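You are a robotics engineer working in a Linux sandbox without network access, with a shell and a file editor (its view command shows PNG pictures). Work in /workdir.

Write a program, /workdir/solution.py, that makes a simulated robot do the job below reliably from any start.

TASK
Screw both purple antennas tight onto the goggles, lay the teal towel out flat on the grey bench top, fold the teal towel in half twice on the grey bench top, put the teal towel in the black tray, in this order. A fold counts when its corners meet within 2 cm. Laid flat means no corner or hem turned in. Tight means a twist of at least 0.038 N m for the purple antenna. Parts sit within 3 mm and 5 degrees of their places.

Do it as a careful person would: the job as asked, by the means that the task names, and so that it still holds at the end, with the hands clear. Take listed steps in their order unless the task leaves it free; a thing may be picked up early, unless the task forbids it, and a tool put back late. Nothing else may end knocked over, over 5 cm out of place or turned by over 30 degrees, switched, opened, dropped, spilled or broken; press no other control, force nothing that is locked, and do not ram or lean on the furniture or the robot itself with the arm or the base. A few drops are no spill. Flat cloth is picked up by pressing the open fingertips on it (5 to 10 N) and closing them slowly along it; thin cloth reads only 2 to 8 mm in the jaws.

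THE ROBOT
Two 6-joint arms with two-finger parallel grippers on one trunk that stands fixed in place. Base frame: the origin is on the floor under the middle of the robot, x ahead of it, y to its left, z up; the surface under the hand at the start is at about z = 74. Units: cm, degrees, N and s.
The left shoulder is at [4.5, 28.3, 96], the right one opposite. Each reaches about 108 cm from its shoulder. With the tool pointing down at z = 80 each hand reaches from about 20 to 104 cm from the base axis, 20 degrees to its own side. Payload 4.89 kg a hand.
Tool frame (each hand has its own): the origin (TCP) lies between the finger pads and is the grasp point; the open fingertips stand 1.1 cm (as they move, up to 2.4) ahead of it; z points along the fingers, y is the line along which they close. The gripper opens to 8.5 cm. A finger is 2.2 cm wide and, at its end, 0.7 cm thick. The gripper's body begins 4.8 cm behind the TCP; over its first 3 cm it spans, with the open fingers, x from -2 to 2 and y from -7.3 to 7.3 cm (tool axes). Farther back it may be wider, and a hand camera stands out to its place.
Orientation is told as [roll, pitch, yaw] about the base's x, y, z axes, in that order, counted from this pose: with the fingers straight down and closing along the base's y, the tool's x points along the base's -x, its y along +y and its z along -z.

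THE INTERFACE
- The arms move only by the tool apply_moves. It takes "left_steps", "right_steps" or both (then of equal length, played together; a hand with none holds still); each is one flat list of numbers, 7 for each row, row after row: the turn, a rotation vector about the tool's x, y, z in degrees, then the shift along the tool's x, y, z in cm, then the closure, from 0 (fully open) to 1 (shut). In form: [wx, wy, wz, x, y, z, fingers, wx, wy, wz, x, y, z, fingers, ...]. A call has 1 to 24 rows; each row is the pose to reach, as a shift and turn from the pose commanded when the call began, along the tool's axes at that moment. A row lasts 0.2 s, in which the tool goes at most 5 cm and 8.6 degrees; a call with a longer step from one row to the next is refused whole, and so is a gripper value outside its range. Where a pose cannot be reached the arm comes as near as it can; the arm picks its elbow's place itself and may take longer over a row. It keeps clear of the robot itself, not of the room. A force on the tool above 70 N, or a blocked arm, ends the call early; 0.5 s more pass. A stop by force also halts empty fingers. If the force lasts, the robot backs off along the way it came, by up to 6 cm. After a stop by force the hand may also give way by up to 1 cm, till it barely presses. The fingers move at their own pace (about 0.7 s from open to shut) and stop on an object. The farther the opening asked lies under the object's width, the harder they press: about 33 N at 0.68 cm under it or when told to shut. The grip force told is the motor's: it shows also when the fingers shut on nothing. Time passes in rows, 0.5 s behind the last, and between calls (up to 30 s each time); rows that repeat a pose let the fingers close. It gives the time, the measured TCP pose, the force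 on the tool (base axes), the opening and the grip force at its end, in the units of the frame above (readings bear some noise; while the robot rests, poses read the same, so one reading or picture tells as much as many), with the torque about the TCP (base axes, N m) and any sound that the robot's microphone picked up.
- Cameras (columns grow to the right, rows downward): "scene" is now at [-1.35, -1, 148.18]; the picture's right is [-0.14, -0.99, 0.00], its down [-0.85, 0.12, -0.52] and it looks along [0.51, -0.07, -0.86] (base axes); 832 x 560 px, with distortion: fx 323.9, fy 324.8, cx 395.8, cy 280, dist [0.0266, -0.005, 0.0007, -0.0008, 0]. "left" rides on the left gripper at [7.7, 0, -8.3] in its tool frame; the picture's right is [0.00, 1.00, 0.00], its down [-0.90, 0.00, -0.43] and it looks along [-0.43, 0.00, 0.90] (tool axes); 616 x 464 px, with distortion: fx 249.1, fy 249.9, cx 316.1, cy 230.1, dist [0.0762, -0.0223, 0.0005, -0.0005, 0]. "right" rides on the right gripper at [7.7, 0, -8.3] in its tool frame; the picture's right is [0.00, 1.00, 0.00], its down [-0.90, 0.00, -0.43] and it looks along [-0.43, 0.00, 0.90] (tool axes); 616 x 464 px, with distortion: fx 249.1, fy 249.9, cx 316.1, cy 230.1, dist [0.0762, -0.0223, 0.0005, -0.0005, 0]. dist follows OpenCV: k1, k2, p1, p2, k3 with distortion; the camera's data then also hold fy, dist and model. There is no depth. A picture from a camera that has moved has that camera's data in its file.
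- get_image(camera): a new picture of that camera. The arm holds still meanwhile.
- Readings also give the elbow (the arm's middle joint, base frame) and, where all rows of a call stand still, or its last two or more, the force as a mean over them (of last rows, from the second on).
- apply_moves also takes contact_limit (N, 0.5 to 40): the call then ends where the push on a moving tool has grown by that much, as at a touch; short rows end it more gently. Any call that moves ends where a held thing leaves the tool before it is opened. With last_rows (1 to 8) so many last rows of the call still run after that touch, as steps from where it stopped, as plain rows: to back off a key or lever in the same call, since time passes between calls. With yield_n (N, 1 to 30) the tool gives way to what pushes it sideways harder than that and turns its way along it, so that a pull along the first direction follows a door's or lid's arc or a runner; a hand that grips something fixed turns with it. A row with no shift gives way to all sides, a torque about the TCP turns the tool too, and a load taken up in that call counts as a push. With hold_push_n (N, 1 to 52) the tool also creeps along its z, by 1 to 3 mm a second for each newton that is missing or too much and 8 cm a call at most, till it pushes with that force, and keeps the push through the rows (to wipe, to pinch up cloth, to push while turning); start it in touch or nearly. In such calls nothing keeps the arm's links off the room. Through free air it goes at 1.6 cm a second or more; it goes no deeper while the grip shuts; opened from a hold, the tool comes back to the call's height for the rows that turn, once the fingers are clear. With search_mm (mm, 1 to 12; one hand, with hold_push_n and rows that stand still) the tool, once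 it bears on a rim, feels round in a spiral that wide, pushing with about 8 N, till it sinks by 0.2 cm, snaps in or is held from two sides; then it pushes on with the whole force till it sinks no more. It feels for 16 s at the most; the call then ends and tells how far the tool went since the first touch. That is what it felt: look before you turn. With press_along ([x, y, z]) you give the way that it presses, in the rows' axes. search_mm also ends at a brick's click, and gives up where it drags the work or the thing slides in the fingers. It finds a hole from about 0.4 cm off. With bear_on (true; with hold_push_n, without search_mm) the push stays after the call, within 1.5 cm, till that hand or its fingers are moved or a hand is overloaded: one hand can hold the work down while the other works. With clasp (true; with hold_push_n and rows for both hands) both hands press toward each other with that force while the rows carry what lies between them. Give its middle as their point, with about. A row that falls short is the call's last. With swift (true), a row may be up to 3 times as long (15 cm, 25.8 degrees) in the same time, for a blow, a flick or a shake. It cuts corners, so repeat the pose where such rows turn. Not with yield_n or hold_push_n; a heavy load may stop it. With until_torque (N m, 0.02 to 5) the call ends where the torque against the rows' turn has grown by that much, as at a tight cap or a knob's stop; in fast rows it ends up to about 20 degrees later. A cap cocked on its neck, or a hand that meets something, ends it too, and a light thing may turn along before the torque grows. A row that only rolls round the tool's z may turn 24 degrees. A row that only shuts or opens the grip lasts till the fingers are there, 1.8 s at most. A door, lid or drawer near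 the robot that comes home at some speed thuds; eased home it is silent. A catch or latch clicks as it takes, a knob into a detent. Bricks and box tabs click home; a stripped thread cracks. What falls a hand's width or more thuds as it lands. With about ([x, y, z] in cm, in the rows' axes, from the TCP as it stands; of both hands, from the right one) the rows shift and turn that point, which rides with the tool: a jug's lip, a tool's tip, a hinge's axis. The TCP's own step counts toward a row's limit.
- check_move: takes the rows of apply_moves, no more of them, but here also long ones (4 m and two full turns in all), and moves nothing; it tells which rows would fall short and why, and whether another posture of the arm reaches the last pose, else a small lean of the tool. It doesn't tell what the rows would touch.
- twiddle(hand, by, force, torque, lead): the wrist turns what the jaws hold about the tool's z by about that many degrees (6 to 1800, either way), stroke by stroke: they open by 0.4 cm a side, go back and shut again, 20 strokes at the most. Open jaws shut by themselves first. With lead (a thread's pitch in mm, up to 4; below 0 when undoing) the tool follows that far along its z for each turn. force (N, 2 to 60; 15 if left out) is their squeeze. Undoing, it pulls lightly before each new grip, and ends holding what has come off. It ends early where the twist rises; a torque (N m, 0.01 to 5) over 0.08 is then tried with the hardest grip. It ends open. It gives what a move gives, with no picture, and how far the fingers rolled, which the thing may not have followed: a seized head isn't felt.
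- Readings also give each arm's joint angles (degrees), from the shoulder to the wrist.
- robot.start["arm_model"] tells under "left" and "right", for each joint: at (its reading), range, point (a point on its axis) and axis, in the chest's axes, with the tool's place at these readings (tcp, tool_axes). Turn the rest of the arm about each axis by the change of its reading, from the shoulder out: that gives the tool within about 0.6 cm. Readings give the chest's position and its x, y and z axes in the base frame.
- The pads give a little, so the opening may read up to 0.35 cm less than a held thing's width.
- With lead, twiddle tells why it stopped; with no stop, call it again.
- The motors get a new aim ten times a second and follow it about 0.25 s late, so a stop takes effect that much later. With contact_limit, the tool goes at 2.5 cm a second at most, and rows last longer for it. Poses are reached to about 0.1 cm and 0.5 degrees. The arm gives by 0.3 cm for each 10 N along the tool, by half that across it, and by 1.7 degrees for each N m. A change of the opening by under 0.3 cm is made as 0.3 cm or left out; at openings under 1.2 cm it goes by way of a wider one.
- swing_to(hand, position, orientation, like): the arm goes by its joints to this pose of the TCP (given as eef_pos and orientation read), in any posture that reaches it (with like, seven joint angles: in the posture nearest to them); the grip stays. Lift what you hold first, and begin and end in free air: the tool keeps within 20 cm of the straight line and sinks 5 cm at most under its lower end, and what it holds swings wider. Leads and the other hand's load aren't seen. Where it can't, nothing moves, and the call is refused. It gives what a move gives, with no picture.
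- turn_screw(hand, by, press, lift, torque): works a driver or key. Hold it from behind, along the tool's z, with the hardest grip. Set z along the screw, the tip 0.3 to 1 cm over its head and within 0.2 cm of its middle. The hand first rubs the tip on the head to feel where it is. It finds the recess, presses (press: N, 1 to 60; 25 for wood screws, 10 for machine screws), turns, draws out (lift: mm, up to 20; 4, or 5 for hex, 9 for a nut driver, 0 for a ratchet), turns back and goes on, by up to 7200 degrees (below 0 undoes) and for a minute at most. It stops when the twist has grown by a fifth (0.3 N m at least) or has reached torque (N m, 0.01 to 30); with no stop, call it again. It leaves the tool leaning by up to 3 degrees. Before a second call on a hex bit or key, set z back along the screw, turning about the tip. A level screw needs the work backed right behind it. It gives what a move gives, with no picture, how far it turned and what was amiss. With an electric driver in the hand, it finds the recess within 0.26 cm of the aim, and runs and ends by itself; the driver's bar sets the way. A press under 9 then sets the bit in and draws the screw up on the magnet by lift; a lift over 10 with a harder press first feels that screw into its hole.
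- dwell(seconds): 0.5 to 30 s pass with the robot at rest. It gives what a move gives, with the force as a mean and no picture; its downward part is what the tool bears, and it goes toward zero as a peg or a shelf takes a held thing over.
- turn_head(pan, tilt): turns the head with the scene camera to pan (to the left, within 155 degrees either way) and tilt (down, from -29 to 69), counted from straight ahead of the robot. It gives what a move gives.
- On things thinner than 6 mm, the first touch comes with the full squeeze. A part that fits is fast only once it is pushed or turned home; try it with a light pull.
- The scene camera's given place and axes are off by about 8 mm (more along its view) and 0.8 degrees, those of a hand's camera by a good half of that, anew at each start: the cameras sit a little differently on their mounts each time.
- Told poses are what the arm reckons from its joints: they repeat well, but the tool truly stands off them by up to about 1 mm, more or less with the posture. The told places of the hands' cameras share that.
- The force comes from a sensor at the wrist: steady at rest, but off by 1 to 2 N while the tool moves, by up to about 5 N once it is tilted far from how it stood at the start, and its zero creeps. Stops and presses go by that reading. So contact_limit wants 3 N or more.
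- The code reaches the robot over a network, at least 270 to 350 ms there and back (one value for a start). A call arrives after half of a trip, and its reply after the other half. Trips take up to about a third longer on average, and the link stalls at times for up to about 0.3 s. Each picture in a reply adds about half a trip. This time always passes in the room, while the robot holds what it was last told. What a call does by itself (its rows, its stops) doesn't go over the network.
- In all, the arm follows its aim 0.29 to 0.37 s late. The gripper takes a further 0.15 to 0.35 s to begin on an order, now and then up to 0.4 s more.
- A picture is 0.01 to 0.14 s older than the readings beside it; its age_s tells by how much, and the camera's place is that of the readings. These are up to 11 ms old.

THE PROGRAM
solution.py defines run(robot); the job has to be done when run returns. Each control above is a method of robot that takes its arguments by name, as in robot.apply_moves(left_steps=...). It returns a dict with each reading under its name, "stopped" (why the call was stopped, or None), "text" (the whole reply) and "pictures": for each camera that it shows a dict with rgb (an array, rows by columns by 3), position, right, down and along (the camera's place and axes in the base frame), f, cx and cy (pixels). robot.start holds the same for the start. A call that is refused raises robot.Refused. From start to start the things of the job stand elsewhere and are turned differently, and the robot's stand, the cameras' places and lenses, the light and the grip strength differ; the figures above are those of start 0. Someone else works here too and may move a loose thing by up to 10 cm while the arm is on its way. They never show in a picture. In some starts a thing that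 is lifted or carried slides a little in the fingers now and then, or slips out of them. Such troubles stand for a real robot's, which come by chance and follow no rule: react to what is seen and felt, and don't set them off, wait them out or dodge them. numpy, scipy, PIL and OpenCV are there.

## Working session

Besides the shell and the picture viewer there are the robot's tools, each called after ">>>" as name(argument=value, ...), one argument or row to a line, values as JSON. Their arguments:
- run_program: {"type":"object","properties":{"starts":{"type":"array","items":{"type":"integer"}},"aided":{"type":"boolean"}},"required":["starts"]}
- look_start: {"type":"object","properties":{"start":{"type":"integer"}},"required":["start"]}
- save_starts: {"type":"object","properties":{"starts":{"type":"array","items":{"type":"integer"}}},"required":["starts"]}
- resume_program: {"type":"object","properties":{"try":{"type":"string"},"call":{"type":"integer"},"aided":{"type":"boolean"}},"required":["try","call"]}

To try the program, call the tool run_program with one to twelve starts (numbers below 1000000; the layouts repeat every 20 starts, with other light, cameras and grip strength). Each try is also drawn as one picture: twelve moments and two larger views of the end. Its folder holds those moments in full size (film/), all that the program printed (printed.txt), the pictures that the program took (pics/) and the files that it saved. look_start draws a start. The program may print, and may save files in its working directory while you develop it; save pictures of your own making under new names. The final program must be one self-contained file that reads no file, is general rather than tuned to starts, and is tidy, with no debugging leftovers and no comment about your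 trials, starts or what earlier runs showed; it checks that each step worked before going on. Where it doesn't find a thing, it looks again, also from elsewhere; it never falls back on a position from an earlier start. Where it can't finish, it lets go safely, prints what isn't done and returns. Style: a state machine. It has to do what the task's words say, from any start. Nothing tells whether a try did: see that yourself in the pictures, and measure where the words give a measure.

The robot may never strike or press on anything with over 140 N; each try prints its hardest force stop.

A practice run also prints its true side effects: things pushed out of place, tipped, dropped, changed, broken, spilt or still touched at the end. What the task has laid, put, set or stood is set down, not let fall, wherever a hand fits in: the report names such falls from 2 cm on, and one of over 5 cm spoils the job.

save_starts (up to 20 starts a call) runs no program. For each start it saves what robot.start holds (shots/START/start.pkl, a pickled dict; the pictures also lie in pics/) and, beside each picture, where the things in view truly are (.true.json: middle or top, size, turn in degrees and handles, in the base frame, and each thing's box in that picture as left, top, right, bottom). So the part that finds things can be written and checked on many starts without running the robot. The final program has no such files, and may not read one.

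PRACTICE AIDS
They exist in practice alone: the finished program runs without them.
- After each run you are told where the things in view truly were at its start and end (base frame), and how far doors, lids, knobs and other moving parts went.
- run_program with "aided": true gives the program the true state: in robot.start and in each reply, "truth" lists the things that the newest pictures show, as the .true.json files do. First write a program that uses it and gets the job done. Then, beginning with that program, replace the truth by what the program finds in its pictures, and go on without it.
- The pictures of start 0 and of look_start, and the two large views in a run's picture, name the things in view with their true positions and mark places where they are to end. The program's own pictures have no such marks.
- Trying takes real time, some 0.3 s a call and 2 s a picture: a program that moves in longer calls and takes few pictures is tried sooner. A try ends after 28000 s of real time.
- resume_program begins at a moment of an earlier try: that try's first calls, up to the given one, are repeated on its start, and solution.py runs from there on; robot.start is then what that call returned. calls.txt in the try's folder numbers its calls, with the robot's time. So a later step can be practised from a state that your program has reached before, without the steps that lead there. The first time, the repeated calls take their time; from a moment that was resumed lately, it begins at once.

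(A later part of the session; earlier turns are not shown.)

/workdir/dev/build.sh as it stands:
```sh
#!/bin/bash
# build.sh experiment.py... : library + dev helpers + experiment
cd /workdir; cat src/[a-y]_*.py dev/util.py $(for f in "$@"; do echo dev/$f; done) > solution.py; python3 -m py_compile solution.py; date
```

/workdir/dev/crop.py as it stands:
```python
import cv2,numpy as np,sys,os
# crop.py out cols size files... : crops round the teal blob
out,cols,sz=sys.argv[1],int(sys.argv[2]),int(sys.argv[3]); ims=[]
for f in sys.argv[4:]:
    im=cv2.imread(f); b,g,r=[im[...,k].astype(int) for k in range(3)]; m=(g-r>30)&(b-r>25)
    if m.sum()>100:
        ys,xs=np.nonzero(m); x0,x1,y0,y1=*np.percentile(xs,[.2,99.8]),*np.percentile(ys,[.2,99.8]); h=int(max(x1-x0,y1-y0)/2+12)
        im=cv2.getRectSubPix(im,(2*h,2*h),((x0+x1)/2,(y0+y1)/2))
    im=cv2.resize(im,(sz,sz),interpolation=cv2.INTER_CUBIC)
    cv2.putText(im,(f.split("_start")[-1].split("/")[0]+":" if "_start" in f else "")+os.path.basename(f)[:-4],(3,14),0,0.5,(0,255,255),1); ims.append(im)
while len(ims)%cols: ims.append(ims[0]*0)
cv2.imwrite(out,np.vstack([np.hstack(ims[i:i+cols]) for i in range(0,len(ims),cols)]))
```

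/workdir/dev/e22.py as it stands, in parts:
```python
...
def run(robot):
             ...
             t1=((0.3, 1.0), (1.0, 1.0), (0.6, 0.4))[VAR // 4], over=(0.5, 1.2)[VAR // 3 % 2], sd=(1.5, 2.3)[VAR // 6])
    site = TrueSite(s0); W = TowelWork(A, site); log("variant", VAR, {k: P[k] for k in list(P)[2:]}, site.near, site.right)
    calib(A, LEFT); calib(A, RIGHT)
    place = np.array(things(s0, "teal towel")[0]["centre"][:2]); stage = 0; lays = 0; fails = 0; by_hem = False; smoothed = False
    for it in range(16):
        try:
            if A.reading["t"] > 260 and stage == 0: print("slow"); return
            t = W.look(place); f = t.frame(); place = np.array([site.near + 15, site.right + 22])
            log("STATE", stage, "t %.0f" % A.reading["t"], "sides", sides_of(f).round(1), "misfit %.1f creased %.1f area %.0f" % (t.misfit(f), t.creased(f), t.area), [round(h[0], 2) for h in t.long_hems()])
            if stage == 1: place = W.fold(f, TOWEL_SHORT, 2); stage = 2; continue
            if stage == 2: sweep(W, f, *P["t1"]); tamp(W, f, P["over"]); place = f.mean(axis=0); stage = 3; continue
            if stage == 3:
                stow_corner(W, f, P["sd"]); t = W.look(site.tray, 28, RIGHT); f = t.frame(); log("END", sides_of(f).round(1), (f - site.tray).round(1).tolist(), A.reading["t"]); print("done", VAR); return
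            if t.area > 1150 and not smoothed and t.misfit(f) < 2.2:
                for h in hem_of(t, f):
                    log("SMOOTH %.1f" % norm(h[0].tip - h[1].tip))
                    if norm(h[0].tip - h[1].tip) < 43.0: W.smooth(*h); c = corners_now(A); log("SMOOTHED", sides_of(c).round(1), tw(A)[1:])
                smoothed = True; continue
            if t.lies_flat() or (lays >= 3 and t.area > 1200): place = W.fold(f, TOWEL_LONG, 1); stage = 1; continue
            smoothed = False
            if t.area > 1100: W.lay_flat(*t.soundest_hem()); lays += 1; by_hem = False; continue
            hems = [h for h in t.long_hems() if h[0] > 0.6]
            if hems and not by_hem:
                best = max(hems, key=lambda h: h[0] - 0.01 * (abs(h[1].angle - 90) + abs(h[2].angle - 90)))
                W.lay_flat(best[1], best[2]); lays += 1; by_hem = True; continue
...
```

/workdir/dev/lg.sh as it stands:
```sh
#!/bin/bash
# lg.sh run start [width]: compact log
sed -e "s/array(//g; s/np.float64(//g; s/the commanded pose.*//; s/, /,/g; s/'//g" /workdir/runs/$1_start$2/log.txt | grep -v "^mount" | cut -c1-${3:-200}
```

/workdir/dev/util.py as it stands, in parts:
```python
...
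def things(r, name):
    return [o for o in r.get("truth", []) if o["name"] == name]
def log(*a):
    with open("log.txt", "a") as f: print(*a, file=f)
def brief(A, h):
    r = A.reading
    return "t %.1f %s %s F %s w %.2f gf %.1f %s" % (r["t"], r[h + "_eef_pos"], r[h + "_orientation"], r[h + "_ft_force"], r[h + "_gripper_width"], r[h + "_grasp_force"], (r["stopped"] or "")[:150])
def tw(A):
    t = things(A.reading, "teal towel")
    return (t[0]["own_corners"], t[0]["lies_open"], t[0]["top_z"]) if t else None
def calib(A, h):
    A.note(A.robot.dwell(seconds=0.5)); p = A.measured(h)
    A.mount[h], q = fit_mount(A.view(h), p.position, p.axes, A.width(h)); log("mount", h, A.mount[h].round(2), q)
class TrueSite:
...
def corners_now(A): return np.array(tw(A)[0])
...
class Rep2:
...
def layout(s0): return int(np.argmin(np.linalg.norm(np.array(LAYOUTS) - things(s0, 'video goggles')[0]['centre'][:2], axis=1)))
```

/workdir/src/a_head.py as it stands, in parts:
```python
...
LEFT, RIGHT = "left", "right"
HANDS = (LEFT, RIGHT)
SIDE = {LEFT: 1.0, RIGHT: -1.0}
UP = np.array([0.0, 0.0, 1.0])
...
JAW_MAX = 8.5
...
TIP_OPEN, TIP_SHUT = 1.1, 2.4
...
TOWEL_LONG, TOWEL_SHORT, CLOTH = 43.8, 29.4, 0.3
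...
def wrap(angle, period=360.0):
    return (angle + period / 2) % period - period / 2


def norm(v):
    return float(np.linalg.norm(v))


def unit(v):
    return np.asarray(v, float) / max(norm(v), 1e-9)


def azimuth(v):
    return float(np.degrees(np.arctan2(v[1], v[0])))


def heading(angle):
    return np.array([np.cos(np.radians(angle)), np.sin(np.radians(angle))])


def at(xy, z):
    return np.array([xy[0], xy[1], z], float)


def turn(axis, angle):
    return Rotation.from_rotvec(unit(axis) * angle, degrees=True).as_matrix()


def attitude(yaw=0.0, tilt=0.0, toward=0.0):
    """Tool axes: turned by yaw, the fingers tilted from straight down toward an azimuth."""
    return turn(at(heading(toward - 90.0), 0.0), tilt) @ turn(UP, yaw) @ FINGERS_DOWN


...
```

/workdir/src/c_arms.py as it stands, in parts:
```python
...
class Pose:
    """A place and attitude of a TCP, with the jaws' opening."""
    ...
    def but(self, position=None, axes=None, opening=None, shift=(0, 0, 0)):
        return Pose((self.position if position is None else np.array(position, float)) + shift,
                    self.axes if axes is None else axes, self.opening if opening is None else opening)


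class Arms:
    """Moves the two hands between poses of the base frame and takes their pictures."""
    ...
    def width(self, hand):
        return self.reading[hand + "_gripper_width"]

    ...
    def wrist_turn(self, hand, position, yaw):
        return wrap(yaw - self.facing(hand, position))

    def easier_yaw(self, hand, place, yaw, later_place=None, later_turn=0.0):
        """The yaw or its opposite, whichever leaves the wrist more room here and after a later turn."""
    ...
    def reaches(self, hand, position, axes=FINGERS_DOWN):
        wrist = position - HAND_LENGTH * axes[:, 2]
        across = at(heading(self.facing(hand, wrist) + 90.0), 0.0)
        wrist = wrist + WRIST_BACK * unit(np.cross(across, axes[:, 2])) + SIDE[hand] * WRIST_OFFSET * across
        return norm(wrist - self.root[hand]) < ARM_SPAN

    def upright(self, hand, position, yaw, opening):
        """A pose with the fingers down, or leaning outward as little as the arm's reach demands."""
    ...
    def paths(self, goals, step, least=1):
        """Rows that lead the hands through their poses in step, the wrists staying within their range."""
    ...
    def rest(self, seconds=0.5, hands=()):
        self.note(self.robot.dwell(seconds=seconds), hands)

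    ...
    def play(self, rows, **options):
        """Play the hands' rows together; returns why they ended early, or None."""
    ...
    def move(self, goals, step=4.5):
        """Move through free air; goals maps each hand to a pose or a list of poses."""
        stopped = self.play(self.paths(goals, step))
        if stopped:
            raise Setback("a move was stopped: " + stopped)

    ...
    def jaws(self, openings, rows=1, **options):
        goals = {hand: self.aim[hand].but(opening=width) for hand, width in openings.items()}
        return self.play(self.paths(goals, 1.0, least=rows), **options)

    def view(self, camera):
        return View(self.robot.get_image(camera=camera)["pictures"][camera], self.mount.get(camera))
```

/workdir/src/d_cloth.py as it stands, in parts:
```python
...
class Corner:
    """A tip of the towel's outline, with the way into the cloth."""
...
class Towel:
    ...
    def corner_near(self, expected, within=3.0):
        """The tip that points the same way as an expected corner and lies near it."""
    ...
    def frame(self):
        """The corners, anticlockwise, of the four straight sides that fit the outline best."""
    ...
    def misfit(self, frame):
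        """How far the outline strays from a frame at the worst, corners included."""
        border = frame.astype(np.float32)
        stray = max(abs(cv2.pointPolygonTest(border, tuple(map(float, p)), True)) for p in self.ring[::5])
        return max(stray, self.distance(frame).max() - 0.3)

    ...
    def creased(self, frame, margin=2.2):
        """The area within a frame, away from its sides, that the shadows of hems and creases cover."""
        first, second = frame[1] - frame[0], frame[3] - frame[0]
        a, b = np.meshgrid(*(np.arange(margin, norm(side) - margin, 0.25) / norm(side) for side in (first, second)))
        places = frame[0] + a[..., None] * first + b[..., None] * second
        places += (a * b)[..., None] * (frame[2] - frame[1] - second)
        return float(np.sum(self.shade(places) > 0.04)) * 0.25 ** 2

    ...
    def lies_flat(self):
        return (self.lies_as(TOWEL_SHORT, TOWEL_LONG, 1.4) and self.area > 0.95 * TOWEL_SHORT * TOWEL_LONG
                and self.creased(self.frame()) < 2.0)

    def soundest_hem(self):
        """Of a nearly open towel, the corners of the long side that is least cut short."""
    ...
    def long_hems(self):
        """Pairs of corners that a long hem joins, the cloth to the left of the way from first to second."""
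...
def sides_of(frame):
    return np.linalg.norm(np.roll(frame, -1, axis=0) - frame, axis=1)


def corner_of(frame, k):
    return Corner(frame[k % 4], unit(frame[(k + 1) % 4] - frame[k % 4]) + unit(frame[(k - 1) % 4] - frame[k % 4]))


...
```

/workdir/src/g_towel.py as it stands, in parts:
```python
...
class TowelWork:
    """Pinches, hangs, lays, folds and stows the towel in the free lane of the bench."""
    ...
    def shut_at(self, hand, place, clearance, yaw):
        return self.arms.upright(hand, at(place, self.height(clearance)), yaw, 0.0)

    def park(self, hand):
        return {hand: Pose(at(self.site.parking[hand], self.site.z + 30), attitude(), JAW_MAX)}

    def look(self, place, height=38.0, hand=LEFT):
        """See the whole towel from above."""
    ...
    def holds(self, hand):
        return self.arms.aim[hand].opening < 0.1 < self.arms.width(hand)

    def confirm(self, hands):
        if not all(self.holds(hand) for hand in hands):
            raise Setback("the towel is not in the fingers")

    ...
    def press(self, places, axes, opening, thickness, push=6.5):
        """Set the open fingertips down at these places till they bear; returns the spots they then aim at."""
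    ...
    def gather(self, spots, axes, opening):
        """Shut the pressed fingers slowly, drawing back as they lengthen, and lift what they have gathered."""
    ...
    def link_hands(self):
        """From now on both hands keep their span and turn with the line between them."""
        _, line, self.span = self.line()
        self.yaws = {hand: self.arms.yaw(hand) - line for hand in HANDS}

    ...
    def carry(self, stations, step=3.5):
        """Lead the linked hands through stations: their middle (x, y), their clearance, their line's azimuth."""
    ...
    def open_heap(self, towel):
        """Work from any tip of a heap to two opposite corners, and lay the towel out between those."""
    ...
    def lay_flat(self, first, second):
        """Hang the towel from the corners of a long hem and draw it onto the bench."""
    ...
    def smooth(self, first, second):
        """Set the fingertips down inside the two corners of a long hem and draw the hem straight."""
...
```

```bash
cd /workdir; for s in 3 10 11 15 8 9 18; do echo "== $s"; bash dev/lg.sh 033 $s 130 | grep -E "^(T1|  pushed|  back|  frame)" | sed 's/ (0\.[0-9]*,[0-9.]*)//' ; done; for s in 3 5 10 11 13 15 16 18 2 8 17 9; do echo "== $s: $(bash dev/lg.sh 033 $s 130 | grep -E "^(SMOOTH|STATE 0|SETB)" | sed 's/STATE 0 //; s/sides //; s/misfit/m/; s/creased/c/; s/area //; s/SMOOTHED/->/; s/SMOOTH/S/' | tail -n +3 | cut -c1-62 | tr '\n' '|')"; done
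```

```text
== 3
  frame corner - mean [ 3.4 -0.9]
T1 C(-1.0 0.0 1.5) D(-0.2 0.8 3.2) A(2.1 -0.7 0.4) B(-1.0 0.2 0.3) m3.2
  pushed C(-2.7 -0.3 4.8) D(-1.9 0.8 4.0) A(-2.4 -0.6 0.3) B(-4.6 0.4 0.4) m2.7
  back C(-1.7 -0.5 3.8) D(-0.5 0.8 4.0) A(0.7 -0.8 0.5) B(-4.1 0.2 0.3) m4.9
  pushed C(-1.9 1.8 3.4) D(-1.3 1.9 5.9) A(0.3 1.8 0.5) B(-3.1 -0.1 0.3) m3.8
  back C(-1.4 -0.8 1.5) D(-0.1 0.6 1.9) A(2.0 -0.2 0.6) B(-1.4 -0.3 0.3) m3.5
== 10
  frame corner - mean [ 3.4 -1.4]
T1 C(-1.0 -0.5 2.0) D(0.2 -1.2 1.4) A(-1.1 -0.1 0.3) B(2.7 0.3 0.3) m3.8
  pushed C(-3.3 0.8 6.2) D(-2.4 -0.5 4.2) A(-3.5 1.0 0.3) B(-3.0 1.4 0.2) m2.0
  back C(-1.7 -0.3 2.5) D(-0.6 -1.0 1.7) A(-1.9 0.3 0.7) B(1.3 0.6 0.3) m3.2
  pushed C(-1.8 1.5 2.7) D(-0.9 1.6 1.7) A(-2.1 1.5 0.6) B(1.3 0.7 0.5) m3.5
  back C(-1.8 -0.0 2.3) D(-0.8 -0.2 1.6) A(-2.0 0.4 0.5) B(1.8 0.6 0.3) m3.8
== 11
  frame corner - mean [ 3.7 -1. ]
T1 C(-0.8 -1.0 1.8) D(-0.1 -0.6 1.3) A(2.1 0.5 0.3) B(-2.7 -1.0 0.3) m5.0
  pushed C(-4.1 -0.3 3.7) D(-4.8 -0.1 2.4) A(-3.0 1.1 0.2) B(-5.1 -0.3 0.3) m2.5
  back C(-1.2 -0.7 2.2) D(-1.2 -0.6 1.6) A(1.3 0.9 0.3) B(-2.2 -0.6 0.3) m3.8
  pushed C(-1.8 2.1 2.3) D(-1.7 2.2 1.7) A(0.6 1.6 0.3) B(-2.6 2.1 0.3) m3.2
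  back C(-1.2 -0.5 1.3) D(-1.1 -0.2 0.8) A(1.6 0.7 0.3) B(-2.4 0.1 0.3) m4.0
== 15
  frame corner - mean [ 4.3 -1.3]
T1 C(2.1 1.1 0.3) D(-0.2 -2.6 2.4) A(-0.4 -0.8 2.2) B(-0.3 -0.8 0.3) m4.4
  pushed C(-3.4 1.7 0.2) D(-2.3 -1.7 5.9) A(-2.7 -0.5 2.8) B(-4.0 -0.1 0.6) m3.6
  back C(0.3 1.0 0.3) D(-0.9 -2.0 2.2) A(-0.7 -0.3 1.7) B(-0.8 -0.1 0.3) m3.2
  pushed C(3.1 3.1 2.7) D(-1.0 3.2 2.1) A(-0.8 3.6 1.9) B(-1.1 3.3 0.3) m4.2
  back C(1.7 0.1 0.3) D(-0.8 -1.1 2.2) A(-0.4 0.6 1.1) B(-0.7 0.6 0.3) m2.8
== 8
  frame corner - mean [ 1.7 -1.9]
T1 C(1.3 1.2 1.0) D(-0.1 -2.2 0.8) A(1.1 1.0 0.5) B(-0.2 -0.3 0.8) m3.6
  pushed C(-2.2 1.3 1.0) D(-1.6 -1.6 1.5) A(-2.6 1.2 0.6) B(-2.3 -0.2 1.8) m3.0
  back C(0.3 1.2 1.1) D(-1.2 -2.0 0.7) A(-0.1 1.0 0.6) B(-1.4 -0.3 1.0) m3.5
  pushed C(0.1 4.6 3.0) D(-1.2 3.3 0.5) A(-0.3 3.8 1.9) B(-1.1 3.9 0.6) m1.8
  back C(-0.2 1.3 1.6) D(-0.9 -0.9 0.6) A(-0.6 1.2 1.1) B(-1.0 1.4 0.5) m2.3
== 9
  frame corner - mean [ 1.2 -3. ]
T1 C(1.3 -2.0 1.0) D(0.4 0.9 2.3) A(1.3 -1.1 0.3) B(-1.0 2.1 0.4) m4.7
  pushed C(-2.6 -1.6 1.1) D(-3.3 1.3 2.7) A(-2.8 -0.6 0.4) B(-4.3 2.6 1.7) m4.5
  back C(-0.1 -2.3 0.8) D(-0.8 0.9 2.1) A(-0.3 -1.5 0.3) B(-2.2 2.2 0.4) m5.0
  pushed C(0.1 3.1 0.1) D(-0.9 3.8 4.0) A(-0.1 3.9 0.2) B(-2.3 5.6 1.3) m3.5
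  back C(0.1 0.6 0.3) D(-0.9 1.5 3.6) A(0.0 2.6 0.3) B(-2.3 3.4 1.4) m3.7
== 18
  frame corner - mean [ 2.4 -1.8]
T1 C(1.1 0.1 1.6) D(0.1 -1.6 1.8) A(-2.7 0.1 0.3) B(1.6 -0.6 0.8) m4.4
  pushed C(-3.7 0.9 1.3) D(-3.7 -1.4 2.9) A(-5.6 0.6 1.9) B(-3.5 0.4 0.3) m2.8
  back C(-0.3 0.3 1.1) D(-1.4 -1.9 2.0) A(-4.0 0.1 0.3) B(-0.0 -0.4 0.8) m4.0
  pushed C(-0.2 2.9 6.0) D(-1.6 1.7 2.0) A(-4.1 1.8 0.6) B(-0.4 1.0 0.8) m4.1
  back C(-0.0 0.3 1.5) D(-1.8 -1.6 1.9) A(-3.9 0.3 0.3) B(0.2 -0.4 0.7) m4.2
== 3: t 155 [43.4 28.2 40.9 30.2] m 1.5 c 0.0 1227 [1.0,0.5]|S 41.4|-> [29.3 43.4 28.1 43.5] (0.98,74.8)|S 43.4|t 170 [42.5 29.1 43.2 30.3] m 1.1 c 0.0 1268 [1.0,0.7]|
== 5: t 170 [51.1 17.8 33.3 26. ] m 12.4 c 54.8 636 [1.0,0.5]|t 209 [43.6 28.1 40.5 30.3] m 2.2 c 1.0 1229 [1.0,0.57]|S 40.8|-> [28.8 43.8 29.2 43.5] (0.99,74.9)|S 43.6|t 224 [42.8 29.3 43.  30.1] m 1.1 c 0.0 1276 [1.0,0.97]|
== 10: t 118 [29.6 41.5 29.1 43.9] m 1.1 c 0.1 1252 [1.0,0.85]|S 42.0|-> [29.3 43.8 28.9 43.6] (0.99,74.6)|S 43.6|t 134 [29.8 43.  29.4 43.2] m 1.1 c 0.4 1276 [1.0,1.0]|
== 11: t 106 [43.5 28.5 41.2 29.8] m 1.2 c 0.4 1233 [1.0,0.5]|S 42.0|-> [28.  43.7 29.1 43.5] (0.99,74.6)|S 43.4|t 123 [42.9 29.  42.8 30.2] m 1.2 c 0.4 1265 [1.0,0.57]|
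== 13: t 161 [29.7 40.6 28.2 43.8] m 2.1 c 0.0 1219 [0.93,0.55]|S 40.7|-> [28.6 43.5 29.1 43.6] (0.98,74.7)|S 43.4|t 178 [29.9 42.7 29.1 42.9] m 1.3 c 0.0 1264 [1.0,0.57]|
== 15: t 159 [29.8 41.7 29.3 43.6] m 1.0 c 2.3 1260 [1.0,1.0]|S 42.3|-> [29.1 43.7 29.3 43.7] (1.0,75.1)|S 44.0|t 174 [29.9 43.3 29.6 43.1] m 1.0 c 0.8 1285 [1.0,1.0]|
== 16: t 114 [29.5 41.9 28.9 43.7] m 1.3 c 0.1 1250 [1.0,0.9]|S 42.0|-> [29.4 43.6 28.6 43.3] (1.0,75.1)|S 43.8|t 130 [29.8 43.  29.3 43.2] m 1.0 c 0.0 1273 [1.0,1.0]|
== 18: t 54 [14.9 29.1 16.2 17.8] m 2.4 c 24.2 315 []|t 156 [22.  25.5 24.4 48.9] m 3.7 c 30.9 723 [1.0,0.42]|t 195 [43.8 27.8 41.1 29.9] m 1.4 c 0.2 1223 [1.0,0.82]|S 41.5|-> [29.2 43.6 27.8 43.6] (0.98,74.8)|S 43.7|t 212 [43.  28.5 43.2 30.2] m 1.1 c 0.3 1262 [1.0,1.0]|
== 2: t 223 [46.1 30.9 42.3 17.1] m 12.8 c 27.1 724 [0.95]|t 263 [29.8 41.2 28.7 43.3] m 1.4 c 0.0 1234 [1.0,0.45]|S 42.0|-> [28.9 43.5 28.1 43.5] (0.98,75.2)|S 43.6|
== 8: t 147 [43.8 25.3 41.1 27.2] m 1.5 c 15.5 1127 [1.0,1.0]|t 187 [42.3 25.9 43.3 29.2] m 1.2 c 0.1 1184 [1.0,0.97]|S 43.4|S 43.4|t 189 [42.3 25.9 43.3 29.2] m 1.2 c 0.2 1183 [1.0,1.0]|t 228 [43.9 29.4 41.8 29.5] m 1.0 c 0.0 1260 [1.0,1.0]|S 42.3|-> [29.4 43.7 28.9 43.5] (1.0,74.6)|S 43.5|t 243 [43.4 29.4 43.1 30. ] m 1.0 c 0.0 1282 [1.0,1.0]|
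== 17: t 158 [29.7 42.  29.3 43.6] m 1.0 c 0.0 1263 [1.0,1.0]|S 42.1|-> [29.1 43.7 29.1 43.9] (1.0,74.8)|S 43.7|t 174 [29.8 43.2 29.7 43.1] m 0.9 c 0.0 1284 [1.0,1.0]|
== 9: t 155 [29.5 42.3 29.6 43.6] m 0.9 c 0.1 1269 [1.0,1.0]|S 43.0|-> [29.  43.7 29.2 43.5] (1.0,74.9)|S 43.6|t 171 [29.7 43.2 29.7 43.3] m 1.0 c 0.1 1286 [1.0,1.0]|
```

```bash
cd /workdir; for s in 3 5 18 10 16 17 13; do echo "== $s"; bash dev/lg.sh 033 $s 130 | awk '/^START L/{f=1} /^STATE 1/{f=0} f' | grep -vE "^(LOOK|LAID|FOLD)" | sed 's/ (0\.[0-9]*,[0-9.]*)//' ; done; python3 dev/crop.py v/a.png 4 380 $(python3 - <<'E'
import glob,json
for s in (3,18,5,17):
    fs=sorted(glob.glob(f'runs/033_start{s}/pics/*_left.png'))
    def z(f):
        j=json.load(open(f[:-4]+'.json')); j=j['camera'] if isinstance(j.get('camera'),dict) else j; return j['position'][2]
    fs=[f for f in fs if z(f)>115]; print(fs[-4],fs[-3])
E
)
```

```text
== 3
START Ln(-15.1 21.2 0.3) Lf(14.2 21.8 0.6) Rn(-12.0 -22.1 0.3) Rf(16.1 -21.7 0.6) m53.0
  swap False [0] [26.1  0.3]
  press [0.30 2.9,0.30 1.0]
  press [0.12 6.6,0.02 4.0]
  press [0.12 6.8,-0.10 6.0]
  widths [0.65,0.76]
HANG Ln(1.5 15.5 7.1) Lf(0.6 -13.7 5.5) Rn(-0.6 13.8 4.0) Rf(-1.5 -15.5 5.7) m31.1
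== 5
START Ln(-14.8 21.4 0.3) Lf(14.4 22.1 0.3) Rn(-12.4 -22.3 0.3) Rf(16.4 -21.4 0.3) m53.0
  swap True [] [26.1  0.5]
  press [0.30 1.5,0.30 2.3]
  press [0.05 5.1,0.09 4.9]
  widths [0.65,0.84]
HANG Ln(1.2 -15.3 5.6) Lf(-3.1 13.7 5.7) Rn(1.2 -13.9 5.6) Rf(0.6 15.6 5.7) m30.9
== 18
START Ln(-16.5 20.8 0.3) Lf(12.7 22.3 0.6) Rn(-11.3 -22.5 0.5) Rf(16.5 -21.1 0.7) m53.3
  swap False [0] [25.7  0.9]
  press [0.30 2.3,0.30 0.4]
  press [0.09 6.7,-0.01 2.8]
  press [0.10 7.0,-0.19 6.4]
  widths [0.6,0.64]
HANG Ln(1.8 16.1 7.7) Lf(0.5 -13.4 6.0) Rn(0.5 13.2 3.5) Rf(-2.9 -15.8 6.0) m32.2
== 10
START Ln(-12.5 22.4 0.3) Lf(16.4 21.4 0.5) Rn(-15.1 -21.3 0.3) Rf(14.2 -22.1 0.3) m53.1
  swap False [0] [26.  -1.3]
  press [0.30 3.1,0.30 2.5]
  press [0.13 5.5,0.10 5.4]
  widths [0.6,0.47]
HANG Ln(-1.5 14.8 7.4) Lf(2.2 -14.1 5.7) Rn(-2.0 14.2 5.2) Rf(1.3 -14.8 5.8) m29.7
== 16
START Ln(-12.2 22.2 1.1) Lf(16.4 21.4 0.7) Rn(-15.0 -21.3 0.3) Rf(14.4 -21.9 0.3) m53.0 (1.0,75.1)
  swap False [0] [25.9 -0.9]
  press [0.30 2.9,0.30 2.7]
  press [0.12 7.7,0.11 5.8]
  widths [0.77,0.6]
HANG Ln(1.1 15.0 7.3) Lf(1.6 -14.2 5.6) Rn(-2.2 14.3 5.3) Rf(-0.5 -15.2 5.8) m30.2
== 17
START Ln(-13.5 22.2 0.3) Lf(15.6 21.6 0.5) Rn(-14.5 -21.7 0.3) Rf(14.6 -22.1 0.3) m52.7 (1.0,74.8)
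  swap False [0] [26.2 -0.4]
  press [0.30 2.0,0.30 2.7]
  press [0.08 6.3,0.11 4.9]
  widths [0.53,0.56]
HANG Ln(-1.6 13.6 6.0) Lf(4.1 -14.7 8.9) Rn(-2.3 15.2 5.5) Rf(-0.2 -14.2 5.0) m30.6
== 13
START Ln(-11.4 22.6 0.3) Lf(17.1 20.8 0.4) Rn(-15.3 -20.8 0.3) Rf(13.7 -22.6 0.7) m52.7
  swap False [0] [25.9 -1.6]
  press [0.30 3.1,0.30 2.1]
  press [0.13 6.1,0.08 5.1]
  widths [0.6,0.8]
HANG Ln(0.0 14.8 5.8) Lf(1.7 -14.7 5.9) Rn(-0.6 14.5 5.6) Rf(-1.1 -14.6 5.7) m29.5
```

View /workdir/v/a.png

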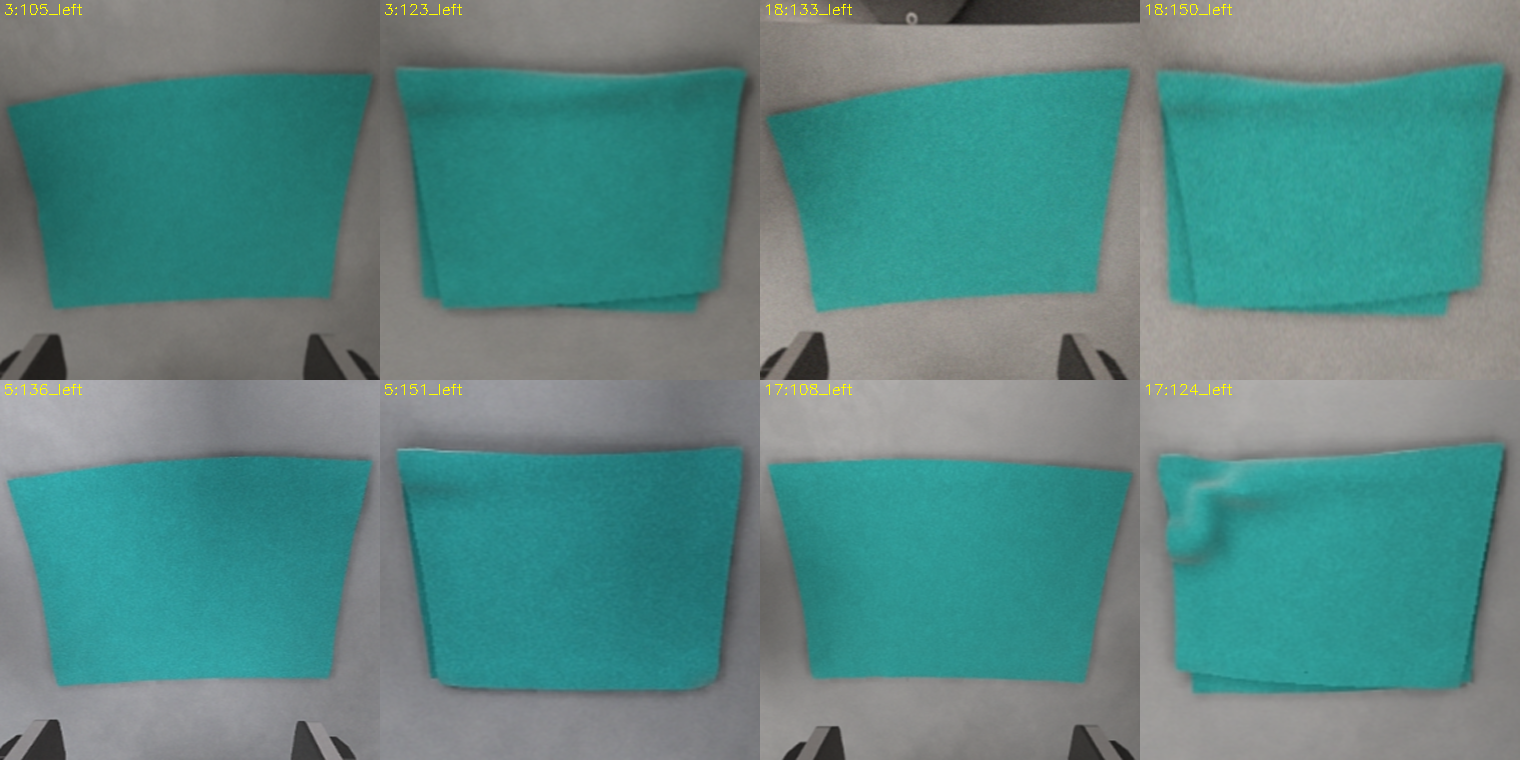

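```bash
cd /workdir; cat > dev/e23.py <<'E'
def recover(A, W):
    hs = [h for h in HANDS if W.holds(h)]
    if hs: A.play(A.paths({h: A.upright(h, at(A.aim[h].position, 79), A.yaw(h), 0) for h in hs}, 3))
    A.jaws(dict.fromkeys(HANDS, 5)); A.play(A.paths({h: A.aim[h].but(at(A.aim[h].position, max(95, A.aim[h].position[2]))) for h in HANDS}, 4))
def tips_of(t):
    f = t.frame(); cs = [corner_of(f, k) for k in range(4)]
    for c in cs: c.tip = t.corner_near(c, 5.0).tip
    return cs
def hem_middle(t, a, b):
    along = unit(b - a); inward = heading(azimuth(along) + 90); mid = (a + b) / 2
    u, v = (t.ring - mid) @ along, (t.ring - mid) @ inward; m = (np.abs(u) < 7) & (np.abs(v) < 4.5)
    slope, gap = np.polyfit(u[m], v[m], 1)
    return mid + gap * inward, azimuth(inward) + np.degrees(np.arctan(slope))
def lay(W, ends, way, yaws, stations):
    A = W.arms
    def pose(h, run, rise, lean):
        ax = attitude(yaws[h], lean, way); return Pose(at(ends[h] + run * heading(way), 74 + rise) - TIP_SHUT * ax[:, 2], ax, 0)
    A.move({h: pose(h, *stations[0]) for h in ends}, step=3.5); W.confirm(ends); W.rep("  lean")
    A.move({h: [pose(h, *s) for s in stations[1:]] for h in ends}, step=2.5); W.confirm(ends); W.rep("LAID")
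    A.jaws(dict.fromkeys(ends, 3.0), rows=3)
    A.move({h: [A.aim[h].but(shift=-4.0 * A.aim[h].axes[:, 2]), W.shut_at(h, A.aim[h].position, 14.0, yaws[h]).but(opening=3.0)] for h in ends}, step=2.5)
def halve(W, t, length, hi):
    A, site = W.arms, W.site; tips = np.array([c.tip for c in tips_of(t)])
    ks = [k for k in range(4) if abs(sides_of(tips)[k] - length) < 5]
    mids = [hem_middle(t, tips[k], tips[(k + 1) % 4]) for k in ks]
    mids = [(m + 1.8 * heading(a), a) for m, a in mids]
    if length == TOWEL_LONG:
        (near, an), (far, af) = sorted(mids, key=lambda m: m[0][0])
        if A.reaches(RIGHT, at(far, 87.0)): places, yaws = {LEFT: near, RIGHT: far}, {LEFT: an, RIGHT: af}
        else: places, yaws = {LEFT: far, RIGHT: near}, {LEFT: af + 180, RIGHT: an}
    else:
        (r, ar), (l, al) = sorted(mids, key=lambda m: m[0][1]); places, yaws = {LEFT: l, RIGHT: r}, {LEFT: al + 180, RIGHT: ar + 180}
    axes = {h: attitude(yaws[h]) for h in HANDS}
    W.rep = rep = Rep2(A, 1); rep("START", (places[LEFT] + places[RIGHT]) / 2)
    c = corners_now(A)[:, :2]; tm = [(a + b) / 2 for a, b in zip(c, np.roll(c, -1, axis=0))]
    log("  off-centre", [round(float(min((places[h] - m for m in tm), key=norm) @ heading(yaws[h] + 90)), 2) for h in HANDS], np.round(list(yaws.values())))
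    W.gather(W.press(places, axes, JAW_MAX, CLOTH), axes, JAW_MAX); log("  widths", [A.width(h) for h in HANDS]); W.confirm(HANDS); W.link_hands()
    middle, line, span = W.line(); hang = length / 2 - 3.0
    end = np.array([W.FOLD_X, max(site.right + span / 2 + 1.8, 12.0 if length == TOWEL_LONG else 0.0)])
    W.carry([(middle[:2], hang + 4, line), (end + (12, 0), hang + 5, 90)]); rep("HANG")
    stations = [(26, hang + 3, hi), (18, 13, hi), (10, 7, min(hi, 62)), (0, 2.0, 45)] if length == TOWEL_LONG else [(20, hang + 3, hi), (14, 9.5, min(hi, 72)), (7, 5, min(hi, 58)), (0, 2.0, 45)]
    lay(W, {h: end + (0, SIDE[h] * span / 2) for h in HANDS}, 0.0, {h: 90 + W.yaws[h] for h in HANDS}, stations); rep("FOLD1")
    return end + (length / 4, 0)
def quarter(W, t, pre, bite, hi):
    A, site = W.arms, W.site; f = t.frame(); k = int(np.argmin(f[:, 0] + np.roll(f, -1, axis=0)[:, 0]))
    mid, across = hem_middle(t, f[k], f[(k + 1) % 4]); spot = mid + bite * heading(across)
    W.rep = rep = Rep2(A, 2); rep("START", mid)
    A.move(W.park(LEFT)); axes = {RIGHT: attitude(across, pre, across)}
    W.gather(W.press({RIGHT: spot}, axes, JAW_MAX, 3 * CLOTH), axes, JAW_MAX); log("  width", A.width(RIGHT)); W.confirm([RIGHT]); rep("GRIP")
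    A.move({RIGHT: [W.shut_at(RIGHT, spot + 4 * heading(across), 14, across), W.shut_at(RIGHT, spot + 8 * heading(across), 28, across)]}, step=3.0); rep("HANG"); A.view("scene")
    way = 45.0; end = np.array([max(site.near + 10, 50.0), site.right + 6])
    lay(W, {RIGHT: end}, way, {RIGHT: way - 90}, [(30, 26, hi), (26, 20, hi), (19, 13, hi), (10, 7, min(hi, 65)), (0, 2.2, 50)]); rep("FOLD2")
    return end, way
def stow_closed(W, t, near, depth):
    arms, site = W.arms, W.site; frame = t.frame(); k = int(np.argmin(np.linalg.norm(frame - near, axis=1)))
    s, l = sorted((frame[(k + 1) % 4] - frame[k], frame[k - 1] - frame[k]), key=norm); inward = unit(unit(s) + unit(l))
    tip = t.corner_near(Corner(frame[k], inward), 6.0).tip
    grip = tip + depth * inward; diagonal = 2 * (frame.mean(axis=0) - grip); length = norm(diagonal) + 0.0
    turning = wrap(site.tray_heading + 180.0 - azimuth(l))
    end = site.tray + turn(UP, turning)[:2, :2] @ (grip - frame.mean(axis=0)); trail = heading(azimuth(diagonal) + turning)
    start = end + (length - 1.0) * trail
    yaw = arms.easier_yaw(RIGHT, grip, azimuth(inward), end, turning); axes = {RIGHT: attitude(yaw)}
    arms.move(W.park(LEFT))
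    W.gather(W.press({RIGHT: grip}, axes, JAW_MAX, 0.0, 4.0), axes, JAW_MAX); log("  width", arms.width(RIGHT), "turn %.0f len %.1f" % (turning, length)); W.rep("SGRIP")
    W.confirm([RIGHT]); sense = np.sign(turning) if abs(arms.wrist_turn(RIGHT, end, yaw + turning) - arms.wrist_turn(RIGHT, grip, yaw)) < 200 else 1
    arms.move({RIGHT: [W.shut_at(RIGHT, grip + 0.3 * diagonal, 0.6 * length, yaw), W.shut_at(RIGHT, grip + 0.4 * diagonal, length + 14, yaw),
                       W.shut_at(RIGHT, start, length + 14, yaw + turning), W.shut_at(RIGHT, start, length + 3, yaw + turning)]}, step=3.5)
    W.confirm([RIGHT]); W.rep("SHANG")
    arms.move({RIGHT: [W.shut_at(RIGHT, place, clearance, yaw + turning) for place, clearance in ((start - 8 * trail, length - 5), (end + 3 * trail, 6), (end, 1.0))]}, step=2.5)
    W.rep("STOWED"); arms.jaws({RIGHT: 4.5}, rows=4); arms.move({RIGHT: arms.aim[RIGHT].but(shift=14 * UP)}); arms.rest(1.0); W.rep("FREE")
def run(robot):
    global P
    A = Arms(robot); s0 = robot.start
    VAR = [3, 10, 11, 13, 15, 16, 17, 9, 4, 0, 7, 12].index(layout(s0))
    P = dict(first=(TOWEL_LONG, TOWEL_SHORT)[VAR % 2], pre=(0, 1)[VAR // 2 % 2], hi=(80, 50, 80)[VAR // 4], bite=(1.8, 1.8, 3.2)[VAR // 4])
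    site = TrueSite(s0); W = TowelWork(A, site); log("variant", VAR, P, site.near, site.right)
    calib(A, LEFT); calib(A, RIGHT)
    place = np.array(things(s0, "teal towel")[0]["centre"][:2]); stage = 0; lays = 0; fails = 0; by_hem = False; smoothed = False
    for it in range(16):
        try:
            if A.reading["t"] > 240 and stage == 0: print("slow"); return
            t = W.look(place); f = t.frame(); place = np.array([site.near + 15, site.right + 22])
            log("STATE", stage, "t %.0f" % A.reading["t"], "sides", sides_of(f).round(1), "misfit %.1f creased %.1f area %.0f" % (t.misfit(f), t.creased(f), t.area), [round(h[0], 2) for h in t.long_hems()])
            if stage == 1:
                pre = P["pre"] * (45 if P["first"] == TOWEL_LONG else 30)
                end, way = quarter(W, t, pre, P["bite"] - 0.9 * P["pre"], P["hi"]); place = end + 12 * heading(way); stage = 2; continue
            if stage == 2:
                stow_closed(W, t, end, 1.8); t = W.look(site.tray, 28, RIGHT); f = t.frame(); log("END", sides_of(f).round(1), (f - site.tray).round(1).tolist(), A.reading["t"]); print("done", VAR); return
            if t.area > 1200 and not smoothed and t.misfit(f) < 2.2:
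                cs = tips_of(t); smoothed = True
                for k in range(4):
                    if 35 < norm(cs[k].tip - cs[k - 1].tip) < 42.8: W.smooth(cs[k], cs[k - 1]); c = corners_now(A); log("SMOOTHED", sides_of(c).round(1), tw(A)[1:])
                continue
            if t.lies_flat() or (lays >= 3 and t.area > 1200): place = halve(W, t, P["first"], P["hi"]); stage = 1; continue
            smoothed = False
            if t.area > 1100: W.lay_flat(*t.soundest_hem()); lays += 1; by_hem = False; continue
            hems = [h for h in t.long_hems() if h[0] > 0.6]
            if hems and not by_hem:
                best = max(hems, key=lambda h: h[0] - 0.01 * (abs(h[1].angle - 90) + abs(h[2].angle - 90)))
                W.lay_flat(best[1], best[2]); lays += 1; by_hem = True; continue
            by_hem = False; W.open_heap(t)
        except Setback as e:
            log("SETBACK", e, brief(A, LEFT), brief(A, RIGHT)); A.view("scene"); fails += 1
            if fails > 1 or stage: print("setback", stage, str(e)[:40]); return
            recover(A, W)
E
bash dev/build.sh e23.py
```

```text
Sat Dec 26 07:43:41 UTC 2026
```

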